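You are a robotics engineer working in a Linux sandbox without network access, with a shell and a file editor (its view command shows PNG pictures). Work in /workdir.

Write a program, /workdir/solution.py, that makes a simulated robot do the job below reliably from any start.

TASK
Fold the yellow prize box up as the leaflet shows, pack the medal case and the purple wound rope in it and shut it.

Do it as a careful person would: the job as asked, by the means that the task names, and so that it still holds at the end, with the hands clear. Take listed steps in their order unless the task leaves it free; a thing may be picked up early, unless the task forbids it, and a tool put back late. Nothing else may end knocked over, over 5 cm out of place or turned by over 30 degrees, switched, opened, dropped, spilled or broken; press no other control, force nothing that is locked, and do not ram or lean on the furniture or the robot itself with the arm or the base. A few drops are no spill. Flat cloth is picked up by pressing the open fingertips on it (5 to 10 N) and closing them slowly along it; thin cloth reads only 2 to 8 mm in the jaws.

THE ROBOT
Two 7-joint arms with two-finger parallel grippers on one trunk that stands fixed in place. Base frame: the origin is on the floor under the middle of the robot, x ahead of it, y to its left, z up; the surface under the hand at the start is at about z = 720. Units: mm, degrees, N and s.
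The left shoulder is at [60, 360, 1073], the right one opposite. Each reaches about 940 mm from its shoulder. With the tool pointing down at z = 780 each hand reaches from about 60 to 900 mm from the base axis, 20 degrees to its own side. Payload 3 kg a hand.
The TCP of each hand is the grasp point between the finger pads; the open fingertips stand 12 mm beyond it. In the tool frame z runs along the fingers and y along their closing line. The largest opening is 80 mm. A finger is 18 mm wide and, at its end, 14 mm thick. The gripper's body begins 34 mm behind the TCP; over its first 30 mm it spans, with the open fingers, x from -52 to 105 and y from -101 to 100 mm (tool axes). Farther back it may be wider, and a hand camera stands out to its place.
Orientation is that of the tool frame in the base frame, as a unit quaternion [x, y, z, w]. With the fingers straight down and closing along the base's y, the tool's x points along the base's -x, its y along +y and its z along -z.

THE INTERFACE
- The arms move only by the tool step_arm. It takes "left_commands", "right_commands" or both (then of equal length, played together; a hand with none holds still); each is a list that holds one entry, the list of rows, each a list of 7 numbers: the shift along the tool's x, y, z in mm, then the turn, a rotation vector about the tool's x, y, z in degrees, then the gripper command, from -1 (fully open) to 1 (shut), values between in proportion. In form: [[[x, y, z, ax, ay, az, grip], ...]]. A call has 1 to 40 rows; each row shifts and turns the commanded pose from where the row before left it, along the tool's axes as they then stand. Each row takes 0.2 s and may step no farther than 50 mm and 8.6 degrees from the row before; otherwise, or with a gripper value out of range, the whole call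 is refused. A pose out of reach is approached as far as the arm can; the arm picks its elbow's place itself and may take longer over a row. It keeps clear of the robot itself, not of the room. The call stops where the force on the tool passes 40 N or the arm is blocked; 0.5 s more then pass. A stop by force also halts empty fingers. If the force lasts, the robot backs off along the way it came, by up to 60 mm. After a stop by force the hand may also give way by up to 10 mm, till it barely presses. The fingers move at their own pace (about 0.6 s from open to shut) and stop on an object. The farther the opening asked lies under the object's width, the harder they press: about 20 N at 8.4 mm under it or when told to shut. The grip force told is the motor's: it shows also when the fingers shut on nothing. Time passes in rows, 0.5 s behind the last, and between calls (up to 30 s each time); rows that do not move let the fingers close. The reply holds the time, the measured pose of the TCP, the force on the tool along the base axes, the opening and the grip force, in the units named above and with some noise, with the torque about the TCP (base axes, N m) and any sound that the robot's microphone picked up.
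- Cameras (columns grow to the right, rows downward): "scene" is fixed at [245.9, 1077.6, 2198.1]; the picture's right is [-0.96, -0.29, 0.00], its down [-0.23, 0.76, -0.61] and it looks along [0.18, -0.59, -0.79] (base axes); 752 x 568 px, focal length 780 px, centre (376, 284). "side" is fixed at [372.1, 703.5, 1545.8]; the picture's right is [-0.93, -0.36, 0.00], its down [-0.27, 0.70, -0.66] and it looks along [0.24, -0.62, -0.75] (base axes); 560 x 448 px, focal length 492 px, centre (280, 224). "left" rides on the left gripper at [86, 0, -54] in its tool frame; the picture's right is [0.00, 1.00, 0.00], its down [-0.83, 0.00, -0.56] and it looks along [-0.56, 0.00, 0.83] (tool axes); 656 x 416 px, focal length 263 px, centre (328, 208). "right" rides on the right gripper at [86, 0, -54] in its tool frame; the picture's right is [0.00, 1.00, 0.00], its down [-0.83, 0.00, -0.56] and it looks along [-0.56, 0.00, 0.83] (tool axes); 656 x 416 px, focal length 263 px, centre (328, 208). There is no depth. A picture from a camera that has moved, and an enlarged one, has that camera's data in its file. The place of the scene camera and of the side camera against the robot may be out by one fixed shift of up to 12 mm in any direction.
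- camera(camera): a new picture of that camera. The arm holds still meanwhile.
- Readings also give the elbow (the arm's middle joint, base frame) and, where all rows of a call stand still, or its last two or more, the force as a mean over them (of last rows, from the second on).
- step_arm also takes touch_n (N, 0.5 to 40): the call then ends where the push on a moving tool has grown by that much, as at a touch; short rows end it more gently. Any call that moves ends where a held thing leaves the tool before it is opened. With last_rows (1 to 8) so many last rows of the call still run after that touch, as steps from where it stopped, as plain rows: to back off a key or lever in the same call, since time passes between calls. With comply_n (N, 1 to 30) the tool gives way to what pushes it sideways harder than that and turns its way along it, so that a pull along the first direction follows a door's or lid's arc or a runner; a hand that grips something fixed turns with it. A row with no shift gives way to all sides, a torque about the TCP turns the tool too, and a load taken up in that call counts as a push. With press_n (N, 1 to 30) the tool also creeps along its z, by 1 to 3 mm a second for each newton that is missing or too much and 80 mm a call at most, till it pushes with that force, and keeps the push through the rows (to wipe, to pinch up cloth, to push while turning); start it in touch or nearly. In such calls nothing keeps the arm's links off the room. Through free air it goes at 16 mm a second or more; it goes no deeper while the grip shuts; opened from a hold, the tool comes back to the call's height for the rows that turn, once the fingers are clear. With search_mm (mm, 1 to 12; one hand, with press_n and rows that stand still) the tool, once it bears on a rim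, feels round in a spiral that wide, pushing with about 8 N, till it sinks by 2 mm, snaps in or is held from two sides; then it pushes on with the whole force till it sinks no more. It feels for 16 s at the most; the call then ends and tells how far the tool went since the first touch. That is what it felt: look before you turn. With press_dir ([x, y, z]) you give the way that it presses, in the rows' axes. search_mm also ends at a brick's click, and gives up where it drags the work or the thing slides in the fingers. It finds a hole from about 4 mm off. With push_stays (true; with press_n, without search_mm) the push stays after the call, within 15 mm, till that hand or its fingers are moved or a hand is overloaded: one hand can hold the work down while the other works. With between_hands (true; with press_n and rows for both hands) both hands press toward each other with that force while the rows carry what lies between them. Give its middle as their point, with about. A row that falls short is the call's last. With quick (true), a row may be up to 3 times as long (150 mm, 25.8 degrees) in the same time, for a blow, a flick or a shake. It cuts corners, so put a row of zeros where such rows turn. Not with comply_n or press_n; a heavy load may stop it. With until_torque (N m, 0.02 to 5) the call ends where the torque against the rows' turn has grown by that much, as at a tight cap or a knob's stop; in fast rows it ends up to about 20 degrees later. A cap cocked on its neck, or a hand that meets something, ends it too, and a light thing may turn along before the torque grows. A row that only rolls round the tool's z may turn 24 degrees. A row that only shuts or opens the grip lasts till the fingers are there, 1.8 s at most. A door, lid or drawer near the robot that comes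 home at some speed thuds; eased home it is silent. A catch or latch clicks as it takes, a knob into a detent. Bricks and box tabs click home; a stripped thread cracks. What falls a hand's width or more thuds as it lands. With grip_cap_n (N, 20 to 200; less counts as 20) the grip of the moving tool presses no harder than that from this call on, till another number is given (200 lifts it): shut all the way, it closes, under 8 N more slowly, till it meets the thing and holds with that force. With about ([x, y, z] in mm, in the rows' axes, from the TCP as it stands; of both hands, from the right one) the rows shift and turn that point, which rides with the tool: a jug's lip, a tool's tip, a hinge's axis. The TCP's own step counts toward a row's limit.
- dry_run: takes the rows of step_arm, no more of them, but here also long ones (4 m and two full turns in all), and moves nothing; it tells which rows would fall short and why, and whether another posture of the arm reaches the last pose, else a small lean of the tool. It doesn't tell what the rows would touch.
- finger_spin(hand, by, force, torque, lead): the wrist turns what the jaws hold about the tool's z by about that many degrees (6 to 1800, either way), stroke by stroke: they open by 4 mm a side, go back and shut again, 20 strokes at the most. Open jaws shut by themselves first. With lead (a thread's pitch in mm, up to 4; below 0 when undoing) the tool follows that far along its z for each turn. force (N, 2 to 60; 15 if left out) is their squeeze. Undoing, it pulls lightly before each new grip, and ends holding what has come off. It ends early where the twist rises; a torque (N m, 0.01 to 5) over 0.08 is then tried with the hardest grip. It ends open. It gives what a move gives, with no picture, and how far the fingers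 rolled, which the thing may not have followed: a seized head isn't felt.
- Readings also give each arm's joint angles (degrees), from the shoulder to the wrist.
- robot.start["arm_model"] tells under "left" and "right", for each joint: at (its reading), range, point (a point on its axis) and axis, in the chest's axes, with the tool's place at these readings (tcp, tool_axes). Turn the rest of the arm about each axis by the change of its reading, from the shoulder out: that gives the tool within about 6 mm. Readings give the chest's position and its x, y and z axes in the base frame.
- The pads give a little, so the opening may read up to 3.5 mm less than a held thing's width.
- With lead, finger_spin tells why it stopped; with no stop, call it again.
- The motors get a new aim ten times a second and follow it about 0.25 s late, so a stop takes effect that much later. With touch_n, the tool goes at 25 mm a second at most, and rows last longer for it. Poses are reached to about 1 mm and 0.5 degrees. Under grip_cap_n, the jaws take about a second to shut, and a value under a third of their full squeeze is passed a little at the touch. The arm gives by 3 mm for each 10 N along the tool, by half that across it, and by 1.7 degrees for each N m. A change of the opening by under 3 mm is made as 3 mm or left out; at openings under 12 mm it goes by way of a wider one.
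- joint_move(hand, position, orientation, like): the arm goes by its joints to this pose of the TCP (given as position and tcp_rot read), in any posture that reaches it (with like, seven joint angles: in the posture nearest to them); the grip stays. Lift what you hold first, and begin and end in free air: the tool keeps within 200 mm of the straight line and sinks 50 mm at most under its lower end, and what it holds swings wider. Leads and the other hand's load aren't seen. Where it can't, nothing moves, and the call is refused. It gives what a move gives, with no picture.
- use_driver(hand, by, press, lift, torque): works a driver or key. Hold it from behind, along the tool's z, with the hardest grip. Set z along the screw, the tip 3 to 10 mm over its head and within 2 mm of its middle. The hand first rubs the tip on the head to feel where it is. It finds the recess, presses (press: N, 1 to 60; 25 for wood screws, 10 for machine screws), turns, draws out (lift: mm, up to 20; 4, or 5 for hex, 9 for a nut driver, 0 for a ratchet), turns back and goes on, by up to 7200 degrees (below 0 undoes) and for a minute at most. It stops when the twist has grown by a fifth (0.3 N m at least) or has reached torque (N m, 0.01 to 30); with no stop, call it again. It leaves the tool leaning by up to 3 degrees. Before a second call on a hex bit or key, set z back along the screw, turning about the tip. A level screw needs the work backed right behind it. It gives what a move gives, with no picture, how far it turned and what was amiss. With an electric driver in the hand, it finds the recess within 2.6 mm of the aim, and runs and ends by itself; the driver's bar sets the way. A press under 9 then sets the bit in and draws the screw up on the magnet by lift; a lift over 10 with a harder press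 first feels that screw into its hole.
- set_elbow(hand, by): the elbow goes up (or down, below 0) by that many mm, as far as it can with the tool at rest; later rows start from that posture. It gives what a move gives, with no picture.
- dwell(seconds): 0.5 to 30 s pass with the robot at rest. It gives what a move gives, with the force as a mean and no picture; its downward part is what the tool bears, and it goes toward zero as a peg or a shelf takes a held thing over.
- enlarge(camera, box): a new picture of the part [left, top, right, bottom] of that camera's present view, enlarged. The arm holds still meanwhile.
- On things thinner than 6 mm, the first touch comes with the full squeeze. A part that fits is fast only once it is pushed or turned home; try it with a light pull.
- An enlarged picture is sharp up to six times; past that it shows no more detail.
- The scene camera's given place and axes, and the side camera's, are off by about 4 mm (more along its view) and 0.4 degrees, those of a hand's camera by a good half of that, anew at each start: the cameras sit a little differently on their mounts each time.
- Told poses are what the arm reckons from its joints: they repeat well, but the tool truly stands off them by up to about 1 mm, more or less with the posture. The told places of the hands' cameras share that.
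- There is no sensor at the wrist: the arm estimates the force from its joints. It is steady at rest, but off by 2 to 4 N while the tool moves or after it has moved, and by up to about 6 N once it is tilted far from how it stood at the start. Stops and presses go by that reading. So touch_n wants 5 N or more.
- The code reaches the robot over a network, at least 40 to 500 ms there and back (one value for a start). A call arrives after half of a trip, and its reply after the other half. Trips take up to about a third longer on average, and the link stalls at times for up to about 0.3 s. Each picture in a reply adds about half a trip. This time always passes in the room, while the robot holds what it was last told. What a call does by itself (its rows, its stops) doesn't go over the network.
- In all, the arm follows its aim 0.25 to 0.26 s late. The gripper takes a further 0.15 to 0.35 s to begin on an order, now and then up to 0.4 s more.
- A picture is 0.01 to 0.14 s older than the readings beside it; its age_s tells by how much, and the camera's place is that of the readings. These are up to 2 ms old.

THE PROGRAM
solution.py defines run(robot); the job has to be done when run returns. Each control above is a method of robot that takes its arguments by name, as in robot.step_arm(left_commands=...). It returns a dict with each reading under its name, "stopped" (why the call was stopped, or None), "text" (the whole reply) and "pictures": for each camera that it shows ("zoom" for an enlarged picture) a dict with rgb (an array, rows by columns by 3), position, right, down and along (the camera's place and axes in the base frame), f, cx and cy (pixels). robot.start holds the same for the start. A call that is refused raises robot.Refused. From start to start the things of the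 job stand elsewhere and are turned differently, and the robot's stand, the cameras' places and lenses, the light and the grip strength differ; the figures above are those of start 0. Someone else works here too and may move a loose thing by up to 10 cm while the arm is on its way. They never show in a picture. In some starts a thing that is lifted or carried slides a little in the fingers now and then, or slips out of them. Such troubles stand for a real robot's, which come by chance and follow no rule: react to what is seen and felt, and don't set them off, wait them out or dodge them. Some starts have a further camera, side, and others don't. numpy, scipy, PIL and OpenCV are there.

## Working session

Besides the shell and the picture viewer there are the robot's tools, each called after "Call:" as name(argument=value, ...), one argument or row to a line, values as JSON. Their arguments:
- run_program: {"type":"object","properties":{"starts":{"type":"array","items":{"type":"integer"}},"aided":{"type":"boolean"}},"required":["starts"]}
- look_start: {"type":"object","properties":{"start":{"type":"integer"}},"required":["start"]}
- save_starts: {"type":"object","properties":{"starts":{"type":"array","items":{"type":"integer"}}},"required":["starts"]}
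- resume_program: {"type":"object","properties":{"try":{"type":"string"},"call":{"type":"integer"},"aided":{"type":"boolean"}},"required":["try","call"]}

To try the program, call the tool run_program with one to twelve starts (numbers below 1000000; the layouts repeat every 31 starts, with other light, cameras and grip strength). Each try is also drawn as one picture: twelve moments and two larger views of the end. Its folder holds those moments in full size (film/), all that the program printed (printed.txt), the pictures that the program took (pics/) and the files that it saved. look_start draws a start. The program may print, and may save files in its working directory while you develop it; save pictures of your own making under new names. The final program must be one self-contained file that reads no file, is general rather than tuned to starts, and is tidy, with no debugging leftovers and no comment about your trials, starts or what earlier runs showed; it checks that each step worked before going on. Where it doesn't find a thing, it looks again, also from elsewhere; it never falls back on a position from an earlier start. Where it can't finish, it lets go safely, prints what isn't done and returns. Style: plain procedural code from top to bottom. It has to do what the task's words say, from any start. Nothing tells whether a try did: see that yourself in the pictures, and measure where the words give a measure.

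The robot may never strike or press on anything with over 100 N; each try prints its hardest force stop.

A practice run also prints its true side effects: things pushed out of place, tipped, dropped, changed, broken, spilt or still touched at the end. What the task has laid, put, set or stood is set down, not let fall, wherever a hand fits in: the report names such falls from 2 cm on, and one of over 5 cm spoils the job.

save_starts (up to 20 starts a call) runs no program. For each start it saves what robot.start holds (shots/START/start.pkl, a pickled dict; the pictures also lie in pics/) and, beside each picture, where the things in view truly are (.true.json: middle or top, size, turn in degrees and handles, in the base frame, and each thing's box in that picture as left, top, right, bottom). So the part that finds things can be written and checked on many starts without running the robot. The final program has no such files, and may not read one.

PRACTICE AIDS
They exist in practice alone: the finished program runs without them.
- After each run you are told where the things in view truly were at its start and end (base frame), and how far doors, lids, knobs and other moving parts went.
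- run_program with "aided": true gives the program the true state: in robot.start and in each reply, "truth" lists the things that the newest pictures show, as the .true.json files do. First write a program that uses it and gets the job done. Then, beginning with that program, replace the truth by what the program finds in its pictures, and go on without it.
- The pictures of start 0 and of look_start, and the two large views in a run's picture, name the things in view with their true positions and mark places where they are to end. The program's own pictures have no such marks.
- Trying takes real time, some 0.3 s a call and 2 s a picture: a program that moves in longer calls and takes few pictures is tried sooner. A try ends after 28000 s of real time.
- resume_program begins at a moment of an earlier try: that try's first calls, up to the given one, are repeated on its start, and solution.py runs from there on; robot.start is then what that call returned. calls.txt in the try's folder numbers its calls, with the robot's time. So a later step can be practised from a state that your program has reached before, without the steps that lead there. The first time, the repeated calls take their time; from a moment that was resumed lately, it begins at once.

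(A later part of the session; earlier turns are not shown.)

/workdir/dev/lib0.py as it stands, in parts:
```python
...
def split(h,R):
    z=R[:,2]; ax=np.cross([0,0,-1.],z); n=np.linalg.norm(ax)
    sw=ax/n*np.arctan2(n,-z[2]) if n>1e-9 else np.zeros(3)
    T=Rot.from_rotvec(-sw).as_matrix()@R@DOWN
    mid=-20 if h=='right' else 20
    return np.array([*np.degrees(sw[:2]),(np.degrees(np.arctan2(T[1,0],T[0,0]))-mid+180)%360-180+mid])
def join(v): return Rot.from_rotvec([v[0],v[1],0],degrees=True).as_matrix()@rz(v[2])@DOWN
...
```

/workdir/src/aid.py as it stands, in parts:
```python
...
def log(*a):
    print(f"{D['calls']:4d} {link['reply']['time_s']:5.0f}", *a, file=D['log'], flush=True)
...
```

Call:
run_program(
  starts=[99,100,98],
)

```text
start 99: the program ran to its end; ended at 985 s after 398 calls; force stops 1, the hardest at 40 N; side effects: none; picture: runs/108_start99/film.png
truly, at the start (base frame, mm): yellow prize box middle [530.0, 9.0, 721.0], turned 64.0 degrees; medal case middle [493.0, -360.0, 728.0], turned 0.0 degrees; yellow prize box inside top [527.0, 10.0, 723.0], turned 64.0 degrees; purple wound rope middle [418.0, 333.0, 736.0], turned 134.0 degrees; yellow prize box right inner wall middle [624.0, 197.0, 721.0], turned to 0.0 degrees (shut 90.0, open 0.0); yellow prize box right wall top middle [608.0, 164.0, 721.0], turned to 0.0 degrees (shut 90.0, open 0.0); yellow prize box right back ear middle [507.0, 159.0, 721.0], turned to 0.0 degrees (shut 90.0, open 0.0); yellow prize box right outer wall middle [591.0, 131.0, 721.0], turned to -0.0 degrees (shut 90.0, open 0.0); yellow prize box right lid wing middle [424.0, 192.0, 721.0], turned to 0.0 degrees (shut 90.0, open 0.0); yellow prize box left front ear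 middle [553.0, -142.0, 721.0], turned to -0.0 degrees (shut 90.0, open 0.0); yellow prize box left wall top middle [453.0, -147.0, 721.0], turned to 0.0 degrees (shut 90.0, open 0.0); yellow prize box left inner wall middle [437.0, -180.0, 721.0], turned to 0.0 degrees (shut 90.0, open 0.0); yellow prize box left outer wall middle [469.0, -114.0, 721.0], turned to -0.0 degrees (shut 90.0, open 0.0); yellow prize box right front ear middle [664.0, 81.0, 721.0], turned to -0.0 degrees (shut 90.0, open 0.0); yellow prize box left back ear middle [396.0, -64.0, 721.0], turned to 0.0 degrees (shut 90.0, open 0.0); leaflet middle [818.0, 510.0, 853.0], turned -90.0 degrees
truly, at the end (base frame, mm): yellow prize box middle [536.0, 37.0, 721.0], turned -90.0 degrees; medal case middle [528.0, 37.0, 731.0], turned 90.0 degrees; yellow prize box inside top [540.0, 37.0, 723.0], turned -90.0 degrees; purple wound rope middle [536.0, 31.0, 756.0], turned 179.0 degrees; yellow prize box left wall top middle [537.0, 138.0, 788.0], turned to 92.6 degrees (shut 90.0, open 0.0); yellow prize box right wall top middle [535.0, -63.0, 788.0], turned to 92.9 degrees (shut 90.0, open 0.0); yellow prize box left front ear middle [505.0, 138.0, 754.0], turned to 89.5 degrees (shut 90.0, open 0.0); yellow prize box left outer wall middle [537.0, 141.0, 755.0], turned to 89.6 degrees (shut 90.0, open 0.0); yellow prize box right outer wall middle [535.0, -66.0, 755.0], turned to 89.6 degrees (shut 90.0, open 0.0); yellow prize box right front ear middle [504.0, -62.0, 754.0], turned to 89.9 degrees (shut 90.0, open 0.0); yellow prize box left lid wing middle [538.0, 127.0, 762.0], turned to 95.2 degrees (shut 90.0, open 0.0); yellow prize box right lid wing middle [537.0, -52.0, 762.0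], turned to 95.4 degrees (shut 90.0, open 0.0); yellow prize box left inner wall middle [536.0, 134.0, 755.0], turned to 86.8 degrees (shut 90.0, open 0.0); yellow prize box right inner wall middle [535.0, -59.0, 755.0], turned to 86.5 degrees (shut 90.0, open 0.0); yellow prize box left back ear middle [567.0, 137.0, 753.0], turned to 89.5 degrees (shut 90.0, open 0.0); yellow prize box right back ear middle [565.0, -63.0, 753.0], turned to 89.7 degrees (shut 90.0, open 0.0)
truly, parts that move: yellow prize box right inner wall turns from 90 (shut) to 0 (open) degrees: 0 at the start, -0.1 to 119.1 on the way, 86.5 at the end; yellow prize box right wall top turns from 90 (shut) to 0 (open) degrees: 0 at the start, -0.1 to 97.8 on the way, 92.9 at the end; yellow prize box right back ear turns from 90 (shut) to 0 (open) degrees: 0 at the start, 0 to 156.4 on the way, 89.7 at the end; yellow prize box right outer wall turns from 90 (shut) to 0 (open) degrees: -0 at the start, -0 to 90.4 on the way, 89.6 at the end; yellow prize box right lid wing turns from 90 (shut) to 0 (open) degrees: 0 at the start, 0 to 167.3 on the way, 95.4 at the end; yellow prize box left front ear turns from 90 (shut) to 0 (open) degrees: -0 at the start, -42.6 to 160.6 on the way, 89.5 at the end; yellow prize box left wall top turns from 90 (shut) to 0 (open) degrees: 0 at the start, 0 to 98.1 on the way, 92.6 at the end; yellow prize box left inner wall turns from 90 (shut) to 0 (open) degrees: 0 at the start, 0 to 115.2 on the way, 86.8 at the end

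start 100: the program ran to its end; ended at 908 s after 424 calls; force stops 0; side effects: none; picture: runs/108_start100/film.png
truly, at the start (base frame, mm): yellow prize box middle [555.0, 107.0, 721.0], turned -77.0 degrees; medal case middle [763.0, -182.0, 728.0], turned -120.0 degrees; yellow prize box inside top [558.0, 108.0, 723.0], turned -77.0 degrees; purple wound rope middle [578.0, 473.0, 736.0], turned -109.0 degrees; yellow prize box left inner wall middle [507.0, 312.0, 721.0], turned to 0.0 degrees (shut 90.0, open 0.0); yellow prize box left wall top middle [515.0, 276.0, 721.0], turned to 0.0 degrees (shut 90.0, open 0.0); yellow prize box left outer wall middle [524.0, 241.0, 721.0], turned to -0.0 degrees (shut 90.0, open 0.0); yellow prize box left back ear middle [612.0, 248.0, 721.0], turned to 0.0 degrees (shut 90.0, open 0.0); yellow prize box left front ear middle [441.0, 209.0, 721.0], turned to -0.0 degrees (shut 90.0, open 0.0); yellow prize box left lid wing middle [700.0, 261.0, 721.0], turned to 0.0 degrees (shut 90.0, open 0.0); yellow prize box back wall middle [641.0, 127.0, 721.0], turned to -0.0 degrees (shut 90.0, open 0.0); yellow prize box front wall middle [468.0, 87.0, 721.0], turned to 0.0 degrees (shut 90.0, open 0.0); yellow prize box right inner wall middle [602.0, -98.0, 721.0], turned to 0.0 degrees (shut 90.0, open 0.0); yellow prize box right wall top middle [594.0, -62.0, 721.0], turned to 0.0 degrees (shut 90.0, open 0.0); yellow prize box lid middle [726.0, 147.0, 721.0], turned to -0.0 degrees (shut 90.0, open 0.0); yellow prize box right outer wall middle [585.0, -26.0, 721.0], turned to -0.0 degrees (shut 90.0, open 0.0)
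truly, at the end (base frame, mm): yellow prize box middle [533.0, 42.0, 721.0], turned -90.0 degrees; medal case middle [524.0, 43.0, 731.0], turned -89.0 degrees; yellow prize box inside top [537.0, 42.0, 723.0], turned -90.0 degrees; purple wound rope middle [533.0, 37.0, 756.0], turned -179.0 degrees; yellow prize box right wall top middle [533.0, -58.0, 789.0], turned to 89.0 degrees (shut 90.0, open 0.0); yellow prize box left wall top middle [533.0, 143.0, 788.0], turned to 93.2 degrees (shut 90.0, open 0.0); yellow prize box left front ear middle [502.0, 142.0, 754.0], turned to 89.5 degrees (shut 90.0, open 0.0); yellow prize box right outer wall middle [533.0, -61.0, 755.0], turned to 89.6 degrees (shut 90.0, open 0.0); yellow prize box left outer wall middle [533.0, 146.0, 755.0], turned to 89.6 degrees (shut 90.0, open 0.0); yellow prize box right front ear middle [502.0, -58.0, 754.0], turned to 89.5 degrees (shut 90.0, open 0.0); yellow prize box right inner wall middle [533.0, -54.0, 756.0], turned to 90.4 degrees (shut 90.0, open 0.0); yellow prize box left inner wall middle [533.0, 139.0, 755.0], turned to 86.2 degrees (shut 90.0, open 0.0); yellow prize box right back ear middle [621.0, -57.0, 746.0], turned to 91.5 degrees (shut 90.0, open 0.0); yellow prize box left back ear middle [620.0, 143.0, 746.0], turned to 89.8 degrees (shut 90.0, open 0.0); yellow prize box front wall middle [477.0, 42.0, 755.0], turned to 89.5 degrees (shut 90.0, open 0.0); yellow prize box right lid wing middle [710.0, -74.0, 722.0], turned to 0.6 degrees (shut 90.0, open 0.0)
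truly, parts that move: yellow prize box left inner wall turns from 90 (shut) to 0 (open) degrees: 0 at the start, 0 to 108.5 on the way, 86.2 at the end; yellow prize box left wall top turns from 90 (shut) to 0 (open) degrees: 0 at the start, 0 to 98.5 on the way, 93.2 at the end; yellow prize box left outer wall turns from 90 (shut) to 0 (open) degrees: -0 at the start, -0.2 to 90.4 on the way, 89.6 at the end; yellow prize box left back ear turns from 90 (shut) to 0 (open) degrees: 0 at the start, 0 to 156.4 on the way, 89.8 at the end; yellow prize box left front ear turns from 90 (shut) to 0 (open) degrees: -0 at the start, -40.6 to 159 on the way, 89.5 at the end; yellow prize box left lid wing turns from 90 (shut) to 0 (open) degrees: 0 at the start, 0 to 0.4 on the way, 0.3 at the end; yellow prize box back wall turns from 90 (shut) to 0 (open) degrees: -0 at the start, -1.6 to 8.9 on the way, 0.3 at the end; yellow prize box front wall turns from 90 (shut) to 0 (open) degrees: 0 at the start, 0 to 150.1 on the way, 89.5 at the end
FAILED the right lid wing does not stay in

start 98: the program ran to its end; ended at 555 s after 282 calls; force stops 4, the hardest at 54 N; side effects: prize box front is still touched; picture: runs/108_start98/film.png
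truly, at the start (base frame, mm): yellow prize box middle [612.0, 18.0, 721.0], turned -167.0 degrees; medal case middle [530.0, -450.0, 728.0], turned -75.0 degrees; yellow prize box inside top [613.0, 14.0, 723.0], turned -167.0 degrees; purple wound rope middle [539.0, 349.0, 736.0], turned -166.0 degrees; yellow prize box right lid wing middle [538.0, -180.0, 721.0], turned to 0.0 degrees (shut 90.0, open 0.0); yellow prize box right back ear middle [510.0, -95.0, 721.0], turned to 0.0 degrees (shut 90.0, open 0.0); yellow prize box lid middle [651.0, -154.0, 721.0], turned to -0.0 degrees (shut 90.0, open 0.0); yellow prize box tuck flap middle [670.0, -235.0, 721.0], turned to -0.0 degrees (shut 90.0, open 0.0); yellow prize box back wall middle [632.0, -69.0, 721.0], turned to -0.0 degrees (shut 90.0, open 0.0); yellow prize box right outer wall middle [478.0, -13.0, 721.0], turned to -0.0 degrees (shut 90.0, open 0.0); yellow prize box right wall top middle [442.0, -21.0, 721.0], turned to -0.0 degrees (shut 90.0, open 0.0); yellow prize box right inner wall middle [407.0, -29.0, 721.0], turned to -0.0 degrees (shut 90.0, open 0.0); yellow prize box left lid wing middle [765.0, -128.0, 721.0], turned to 0.0 degrees (shut 90.0, open 0.0); yellow prize box front wall middle [592.0, 105.0, 721.0], turned to 0.0 degrees (shut 90.0, open 0.0); yellow prize box left back ear middle [753.0, -39.0, 721.0], turned to 0.0 degrees (shut 90.0, open 0.0); yellow prize box right front ear middle [471.0, 76.0, 721.0], turned to -0.0 degrees (shut 90.0, open 0.0)
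truly, at the end (base frame, mm): yellow prize box middle [533.0, -117.0, 1015.0], turned -80.0 degrees; medal case middle [601.0, -311.0, 728.0], turned -90.0 degrees; yellow prize box inside top [537.0, -117.0, 1014.0], turned -80.0 degrees; purple wound rope middle [615.0, 404.0, 736.0], turned -91.0 degrees; yellow prize box front wall middle [492.0, -106.0, 1082.0], turned to 54.5 degrees (shut 90.0, open 0.0); yellow prize box right front ear middle [533.0, -197.0, 1104.0], turned to 92.6 degrees (shut 90.0, open 0.0); yellow prize box right outer wall middle [564.0, -240.0, 1060.0], turned to 24.5 degrees (shut 90.0, open 0.0); yellow prize box left front ear middle [499.0, -9.0, 1053.0], turned to 92.2 degrees (shut 90.0, open 0.0); yellow prize box right wall top middle [579.0, -267.0, 1080.0], turned to 1.1 degrees (shut 90.0, open 0.0); yellow prize box right back ear middle [633.0, -207.0, 1003.0], turned to 92.0 degrees (shut 90.0, open 0.0); yellow prize box right inner wall middle [595.0, -293.0, 1100.0], turned to 1.2 degrees (shut 90.0, open 0.0); yellow prize box back wall middle [603.0, -120.0, 959.0], turned to 0.0 degrees (shut 90.0, open 0.0); yellow prize box left outer wall middle [510.0, 13.0, 980.0], turned to 0.4 degrees (shut 90.0, open 0.0); yellow prize box left back ear middle [600.0, -18.0, 952.0], turned to 91.9 degrees (shut 90.0, open 0.0); yellow prize box left inner wall middle [498.0, 83.0, 961.0], turned to -0.1 degrees (shut 90.0, open 0.0); yellow prize box left wall top middle [504.0, 49.0, 970.0], turned to 0.0 degrees (shut 90.0, open 0.0)
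truly, parts that move: yellow prize box right lid wing turns from 90 (shut) to 0 (open) degrees: 0 at the start, 0 to 0.6 on the way, 0.5 at the end; yellow prize box right back ear turns from 90 (shut) to 0 (open) degrees: 0 at the start, 0 to 156.9 on the way, 92 at the end; yellow prize box lid turns from 90 (shut) to 0 (open) degrees: -0 at the start, -0.2 to 0.3 on the way, 0.3 at the end; yellow prize box tuck flap turns from 90 (shut) to 0 (open) degrees: -0 at the start, -0 to 0.3 on the way, 0.3 at the end; yellow prize box back wall turns from 90 (shut) to 0 (open) degrees: -0 at the start, -0.1 to 0.4 on the way, 0 at the end; yellow prize box right outer wall turns from 90 (shut) to 0 (open) degrees: -0 at the start, -0 to 55.6 on the way, 24.5 at the end; yellow prize box right wall top turns from 90 (shut) to 0 (open) degrees: -0 at the start, -0 to 7.5 on the way, 1.1 at the end; yellow prize box right inner wall turns from 90 (shut) to 0 (open) degrees: -0 at the start, -0.1 to 6.9 on the way, 1.2 at the end
FAILED the box is not to be seen
```

```bash
cd /workdir; cat > sm <<'EOF'
#!/bin/bash
# short log: drops plain good surveys
for d in "$@"; do echo "== $d"; python3 - $d <<'PY'
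import sys,re
out=[];cur=''
for l in open(sys.argv[1]+'/log.txt'):
    l=l.rstrip()
    m=re.match(r'\s*(\d+)\s+(\d+) d(\d+) (\S+) \((-?\d+),(-?\d+),(-?\d+)\)(.*)',l)
    if '>>' in l and ('at 40 N' in l or 'click' in l): continue
    if m:
        sh=re.findall(r' (0\.\d+|1\.0)(?= |$)',m[8]); rest=re.sub(r' (0\.\d+|1\.0)(?= |$)','',m[8]).strip()
        w=m[4].split('/')[-1]
        s=(f'\n {m[1]} {w}:' if w!=cur else ' |')+(f' ({m[5]},{m[6]},{m[7]})' if w in('slide_blank','carry_blank','make_room') or 'build' in w else '')+' '+rest+('' if len(sh)==1 and float(sh[0])>0.85 else f' d{m[3]}'+str(sh))
        out.append(s); cur=w
    elif 'note_item' in l:
        p=l.split(); s=' '.join(p[4:]); out.append((f'\n {p[0]} item:' if cur!='item' else ' |')+' '+s); cur='item'
    else: out.append('\n'+l[:135]); cur=''
print(''.join(out))
PY
done
EOF
chmod +x sm; ./sm $(ls -d runs/* | tail -3)
```

```text
== runs/108_start100

  15    19 mounts [ 0.7  1.7  1.3  0.1  0.3 -0. ] [ 1.7  2.4  6.2  0.1 -0.1  0.1] 0.96
 15 item: medal [ 761. -181.] 149 | purpl [574. 472.] -17
  15    19 edge 402.0
 17 item: medal [ 764. -183.] 150 | medal [ 600. -312.] 0 | purpl [573. 476.] -19 | purpl [611. 407.] 0
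 42 make_room: (555,108,-77) 
 51 slide_blank: (486,55,-78)  | (492,17,-32)  | (505,9,-9)  | (513,10,-4) 
 93 raise_front_wall: fw4 | fw17 | fw87 lfe-20 rfe-18
 133 carry_blank: (456,46,-90) fw86 | (468,45,-90) fw87
 160 fold_back_ear: rbe16 | rbe92 | lbe18 | lbe92
 214 fold_front_ear: fw86 rfe94 | fw86 lfe94
 242 crease_side_flap: fw86 row26 | fw86 low26
 269 carry_blank: (452,45,-90) fw88
 275 build_first_side: (381,42,-90) fw84 bw18 rfe88 rbe98 rlwg7 d24['0.58', '0.11', '0.75'] | (535,41,-90) bw1 low23
 304 build_second_side: (536,42,-90) bw1 | (533,44,-90) bw1
 329 item: medal [ 599. -312.] 0
 343 pack: bw1
 345 item: medal [527. 42.] 1
 345   721 packed medal True
 348 item: purpl [612. 407.] 0
 363 pack: bw1
 365 item: purpl [534. 45.] -93
 365   764 packed purpl True
 372   776 mounts [-2.   2.8  1.1 -0.1  0.4 -0.1] [ 3.6  3.4  6.4 -0.   0.1  0.2] 0.97
 385 fold_wing: bw0 l0 rlwg1 | bw-0 l0 rlwg1 | bw-0 l0 rlwg1 | bw0 l0 rlwg1
 424   907    MISS fold_wing the right lid wing does not stay in l[-220.   -40.3  239.4] q[-16   5   4 142  69  79  33] r[219.8 -39.7 2
 424   907 FAILED the right lid wing does not stay in
== runs/108_start98

  15    18 mounts [-1.1  3.1  4.8  0.1  0.1 -0.1] [1.3 1.1 1.6 0.3 0.  0.2] 0.97
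 15 item: medal [ 526. -446.] 15 | purpl [533. 356.] -73
  15    18 edge 396.0
 17 item: purpl [535. 354.] -75 | purpl [610. 405.] -1
 31 make_room: (610,18,-167) 
 40 slide_blank: (524,100,-170)  | (508,107,-168) 
 51 item: medal [ 529. -451.] 15 | medal [ 600. -311.] 0
 65 make_room: (508,107,-168) 
  68   115    MISS slide_blank stopped in row 17 (right hand): the forc l[  2.7 -80.5   6.2] q[ -8  33  25 144  11   0  10] r[ 21.2 147
 74 slide_blank: (487,98,-141)  | (478,69,-95)  | (489,33,-48) 
  95   178    MISS slide_blank stopped in row 16 (left hand): the force l[-79.3  99.8   7.5] q[ -5  34  24 139   7   4  12] r[ 99.1 -42
 101 slide_blank: (497,24,-26)  | (508,12,-7)  | (511,11,-2) 
 139 raise_front_wall: fw16 | fw86 lfe-18 rfe-17
 164 carry_blank: (462,43,-90) fw87
 179 fold_back_ear: rbe19 | rbe91 | lbe18 | lbe93
 233 fold_front_ear: fw85 rfe88 | fw86 lfe105
 261 crease_side_flap: fw116 row26 d24['0.82']
 263   524    >> crease_side_flap/pinch_front_wall stopped in row 3 (right hand):  at 41 N
 263   524    MISS crease_side_flap/pinch_front_wall stopped in row 3 (right hand): the force l[-279.8   -7.1   65.3] q[-30  16  28 151
 265   526    >> crease_side_flap/back_off stopped in row 3 (right hand):  at 54 N
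 265   526    MISS crease_side_flap/back_off stopped in row 3 (right hand): the force l[-319.9   -6.9   65. ] q[-32  15  24 150  52  31
 272 crease_side_flap: fw116 low0  LOST d25['0.08', '0.11', '0.15'] | fw116 low0  LOST d26['0.04', '0.07', '0.1'] | fw116 low0  LOST d27['0.1', '0.03', '0.17']
 282   555    MISS crease_side_flap the box is not to be seen l[-166.4   84.5  400. ] q[-11 -11  26 120   5  69 -87] r[168.5  74.4 400.
 282   555 FAILED the box is not to be seen
== runs/108_start99

  15    23 mounts [-0.3  1.4  3.5  0.2 -0.1 -0.1] [ 0.5 -2.6 -3.   0.1  0.2 -0.3] 0.97
 15 item: medal [ 488. -358.] 90 | purpl [426. 331.] -144
  15    23 edge 298.0
 17 item: medal [ 492. -359.] 90 | medal [ 600. -309.] 180 | purpl [419. 336.] -137 | purpl [612. 403.] -180
 42 make_room: (530,8,63) 
  45    98    MISS slide_blank stopped in row 16 (right hand): the forc l[112.   88.5   6. ] q[-15  38  30 137 -25   8  30] r[-101.9   
 51 slide_blank: (523,7,40)  | (493,8,9)  | (488,10,3) 
 89 raise_front_wall: fw18 | fw88 lfe-20 rfe-20
 114 carry_blank: (438,44,-90) fw88
 129 fold_back_ear: rbe19 | rbe93 | lbe16 | lbe93
 183 fold_front_ear: fw85 rfe96 | fw86 lfe100
 211 crease_side_flap: fw85 row27 | fw85 low26
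 232 build_first_side: (445,41,-90) bw87 | (539,37,-90) bw86 low24
 263 build_second_side: (539,37,-90) bw86 | (536,37,-90) bw89
 288 item: medal [ 601. -309.] 180
 302 pack: bw89
 304 item: medal [529. 39.] 180
 304   749 packed medal True
 307 item: purpl [611. 404.] -180
 322 pack: bw89
 324 item: purpl [537. 33.] -92
 324   799 packed purpl True
 331   813 mounts [ 0.1  0.1  1.8  0.4 -0.1  0. ] [ 0.7 -2.4 -4.7  0.2  0.1 -0.3] 0.96
 344 fold_wing: bw89 l3 rlwg108 | bw90 l1 llwg92
 372 crease_tuck_flap: bw89 l3 tf44
 389 shut_lid: bw91 l88 tf90 | bw91 l90
 398   984 END
```

```bash
cd /workdir; ls; wc -l src/*.py; cat src/a_base.py
```

```text
__pycache__
b
dev
dump.py
emu.py
gaps.py
geo.py
handshape.py
ld.py
lg
m
mk.sh
mo.py
mock.py
mont.py
p1.py
p2.py
p3.py
p4.py
pics
plan.py
rect.py
rr.py
runs
s1.py
scan.py
sheet.py
shots
sm
solution.py
src
start0
sub.py
tfit.py
top.py
v1.py
v2.py
v3.py
v4.py
v5.py
vt.py
zz.py
  242 src/a_base.py
   82 src/aid.py
   56 src/b_model.py
  339 src/c_vision.py
   32 src/cmp.py
  393 src/d_fold.py
  213 src/e_pack.py
  174 src/f_shut.py
   65 src/g_main.py
    4 src/t1.py
    5 src/tell.py
   36 src/truth.py
 1641 total
"""Fold up the yellow prize box, pack the medal case and the rope in it, and shut it.

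Box frame: the origin is under the middle of the box's floor, X runs to its right wall, Y to its
back wall and the lid, Z up. A side is +1 for right and -1 for left. Units are mm, degrees and N.
"""
import re

import cv2
import numpy as np
from scipy.optimize import least_squares
from scipy.spatial.transform import Rotation

TABLE = 720.0
SIDES = {"left": -1, "right": 1}
DOWN = np.diag([-1.0, 1.0, -1.0])
ELBOW_OUT = [-22, -15, 57, 140, 10, 57, -55]  # postures, as joint angles
ELBOW_UP = [27, -15, 8, 140, 0, 57, -55]
HAND_LEVEL = [-5, 35, 15, 122, 95, 80, 25]

link = {}  # the robot, its latest reply and the clicks heard
aim = {}   # for each hand, the commanded position, axes and opening
box = {}   # the box's x, y and yaw, and the angle of each crease


class Miss(Exception):
    """A step did not go as planned."""


# ---------------------------------------------------------------- geometry

def sin(angle):
    return np.sin(np.radians(angle))


def cos(angle):
    return np.cos(np.radians(angle))


def unit(angle):
    return np.array([cos(angle), sin(angle)])


def wrap(angle, middle=0.0, period=360.0):
    return (angle - middle + period / 2) % period - period / 2 + middle


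def turn(axis, angle):
    x, y, z = axis
    cross = np.array([[0, -z, y], [z, 0, -x], [-y, x, 0]], float)
    return np.eye(3) + sin(angle) * cross + (1 - cos(angle)) * cross @ cross


def rz(angle):
    return turn((0, 0, 1), angle)


def hand_axes(yaw=0, lean_x=0, lean_y=0, side=1):
    """Tool axes in the box frame. Unturned, the jaws close along X and the camera is in front."""
    return turn((0, 1, 0), side * lean_x) @ turn((1, 0, 0), -lean_y) @ rz(90 + side * yaw) @ DOWN


def in_room(point, state=None):
    state = state or box
    return np.asarray(point, float) @ rz(state["yaw"]).T + [state["x"], state["y"], TABLE]


def in_box(point):
    return (np.asarray(point, float) - [box["x"], box["y"], TABLE]) @ rz(box["yaw"])


def tips(x, y, z, axes, opening=None):
    """The waypoint that puts the point between the fingertips at x, y, z in the box frame."""
    axes = rz(box["yaw"]) @ axes
    return in_room([x, y, z + 0.6]) - 12 * axes[:, 2], axes, opening


def over_table(place, height, yaw, opening=None):
    """The waypoint with the fingers straight down and their tips that high over a place."""
    return np.array([place[0], place[1], TABLE + 12.6 + height]), rz(yaw) @ DOWN, opening


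def slowly(waypoint, speed):
    return (*waypoint[:3], speed)


# ---------------------------------------------------------------- moving the hands

def hands_for(side):
    """The hand at that side, and the other one."""
    return ("right", "left") if side > 0 else ("left", "right")


def call(tool, **arguments):
    reply = getattr(link["robot"], tool)(**arguments)
    link["reply"] = reply
    link["clicks"] += reply["text"].count("click")
    return reply


def photo(camera):
    return link["robot"].camera(camera=camera)["pictures"][camera]


def measured(hand):
    reply = link["reply"]
    axes = Rotation.from_quat(reply[hand + "_tcp_rot"]).as_matrix()
    return np.array(reply[hand + "_position"], float), axes


def measured_tips(hand):
    position, axes = measured(hand)
    return in_box(position + 12 * axes[:, 2]) - [0, 0, 0.6]


def jaw_gap(hand):
    return link["reply"][hand + "_gripper_width"]


def take_aim(*hands):
    """Count further moves from where these hands are."""
    for hand in hands:
        aim[hand] = (*measured(hand), aim[hand][2])


def lean_and_twist(hand, axes):
    """Tool axes as a lean from the vertical and a twist within the wrist's range."""
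    pivot = np.cross([0, 0, -1.0], axes[:, 2])
    size = np.linalg.norm(pivot)
    lean = pivot / max(size, 1e-9) * np.degrees(np.arctan2(size, -axes[2, 2]))
    rest = Rotation.from_rotvec(-lean, degrees=True).as_matrix() @ axes @ DOWN
    twist = np.degrees(np.arctan2(rest[1, 0], rest[0, 0]))
    return np.array([lean[0], lean[1], wrap(twist, -20 * SIDES[hand])])


def plan_rows(ways, speed, spin):
    """Cut each hand's waypoints into equally many poses, one for each row."""
    poses = {hand: [] for hand in ways}
    last = {hand: aim[hand] for hand in ways}
    for index in range(max(len(way) for way in ways.values())):
        legs, seconds = {}, 0.2
        for hand, way in ways.items():
            point = (*way[min(index, len(way) - 1)], None, None, None)
            goal = tuple(last[hand][k] if point[k] is None else point[k] for k in range(3))
            start = np.r_[last[hand][0], lean_and_twist(hand, last[hand][1])]
            change = np.r_[goal[0], lean_and_twist(hand, goal[1])] - start
            seconds = max(seconds, np.linalg.norm(change[:3]) / (point[3] or speed),
                          np.linalg.norm(change[3:]) / spin)
            legs[hand], last[hand] = (start, change), goal
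        count = int(np.ceil(seconds / 0.2 - 1e-6))
        for hand, (start, change) in legs.items():
            for row in range(1, count + 1):
                pose = start + change * row / count
                lean = Rotation.from_rotvec([pose[3], pose[4], 0], degrees=True).as_matrix()
                poses[hand].append((pose[:3], lean @ rz(pose[5]) @ DOWN, last[hand][2]))
    return poses


def move_both(ways, speed=120, spin=35, wait=0, **options):
    """Take hands through waypoints (position, axes, opening, speed); what is None stays as it is.

    Returns whether a touch ended the move. Card may come off jaws that are not shut; any other
    stop, or falling short, is a Miss.
    """
    ways = {hand: way if isinstance(way, list) else [way] for hand, way in ways.items()}
    poses = {hand: way + way[-1:] * wait for hand, way in plan_rows(ways, speed, spin).items()}
    for first in range(0, max(len(way) for way in poses.values()), 40):
        commands = {}
        for hand, way in poses.items():
            rows = []
            for position, axes, opening in way[first:first + 40]:
                shift = aim[hand][1].T @ (position - aim[hand][0])
                roll = Rotation.from_matrix(aim[hand][1].T @ axes).as_rotvec(degrees=True)
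                rows.append([*shift.tolist(), *roll.tolist(), float(np.clip(1 - opening / 40, -1, 1))])
                aim[hand] = (position, axes, opening)
            commands[hand + "_commands"] = [rows]
        stopped = call("step_arm", **commands, **options)["stopped"]
        if stopped or "press_n" in options:
            take_aim(*ways)
        if stopped and "left the tool" in stopped:
            row = first + int(re.search(r"row (\d+)", stopped)[1])
            rest = {hand: way[min(row, len(way) - 1):] for hand, way in poses.items()}
            if any(way[0][2] == 0 for way in rest.values()):
                raise Miss(stopped)
            return move_both(rest, speed, spin, **options)
        if stopped and "touch_n" in options:
            return True
        if stopped:
            raise Miss(stopped)
    for hand in ways:
        if np.linalg.norm(measured(hand)[0] - aim[hand][0]) > 14:
            take_aim(hand)
            raise Miss(f"the {hand} hand fell short")
    return False


def move(hand, way, **options):
    return move_both({hand: way}, **options)


def hover(ways):
    """Move through free air, and take out what the aim has drifted."""
    move_both(ways, speed=170, spin=40, wait=1)
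    take_aim(*ways)


def shifted(hand, x=0, y=0, z=0):
    """The waypoint that far from the hand's aim, along the box's axes."""
    return (aim[hand][0] + rz(box["yaw"]) @ [x, y, z],)


def along(hand, direction):
    """A direction of the box frame in the tool's axes."""
    return (aim[hand][1].T @ rz(box["yaw"]) @ direction).tolist()


def stay(hand, rows, **options):
    return move(hand, (None,), wait=rows, **options)


def set_jaws(hand, opening, wait=3, **options):
    move(hand, (None, None, opening), wait=wait, **options)


def change_posture(hand, waypoint, posture):
    """Go to a waypoint by the joints, in the posture nearest to the given one."""
    try:
        call("joint_move", hand=hand, position=waypoint[0].tolist(),
             orientation=Rotation.from_matrix(waypoint[1]).as_quat().tolist(), like=posture)
    except link["robot"].Refused:
        move(hand, waypoint)
    take_aim(hand)


def rise(hands, height):
    """Lift hands straight up till their TCP is at least that high over the table."""
    take_aim(*hands)
    ways = {hand: (np.r_[aim[hand][0][:2], TABLE + height],) for hand in hands
            if aim[hand][0][2] < TABLE + height - 5}
    if ways:
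        hover(ways)
```

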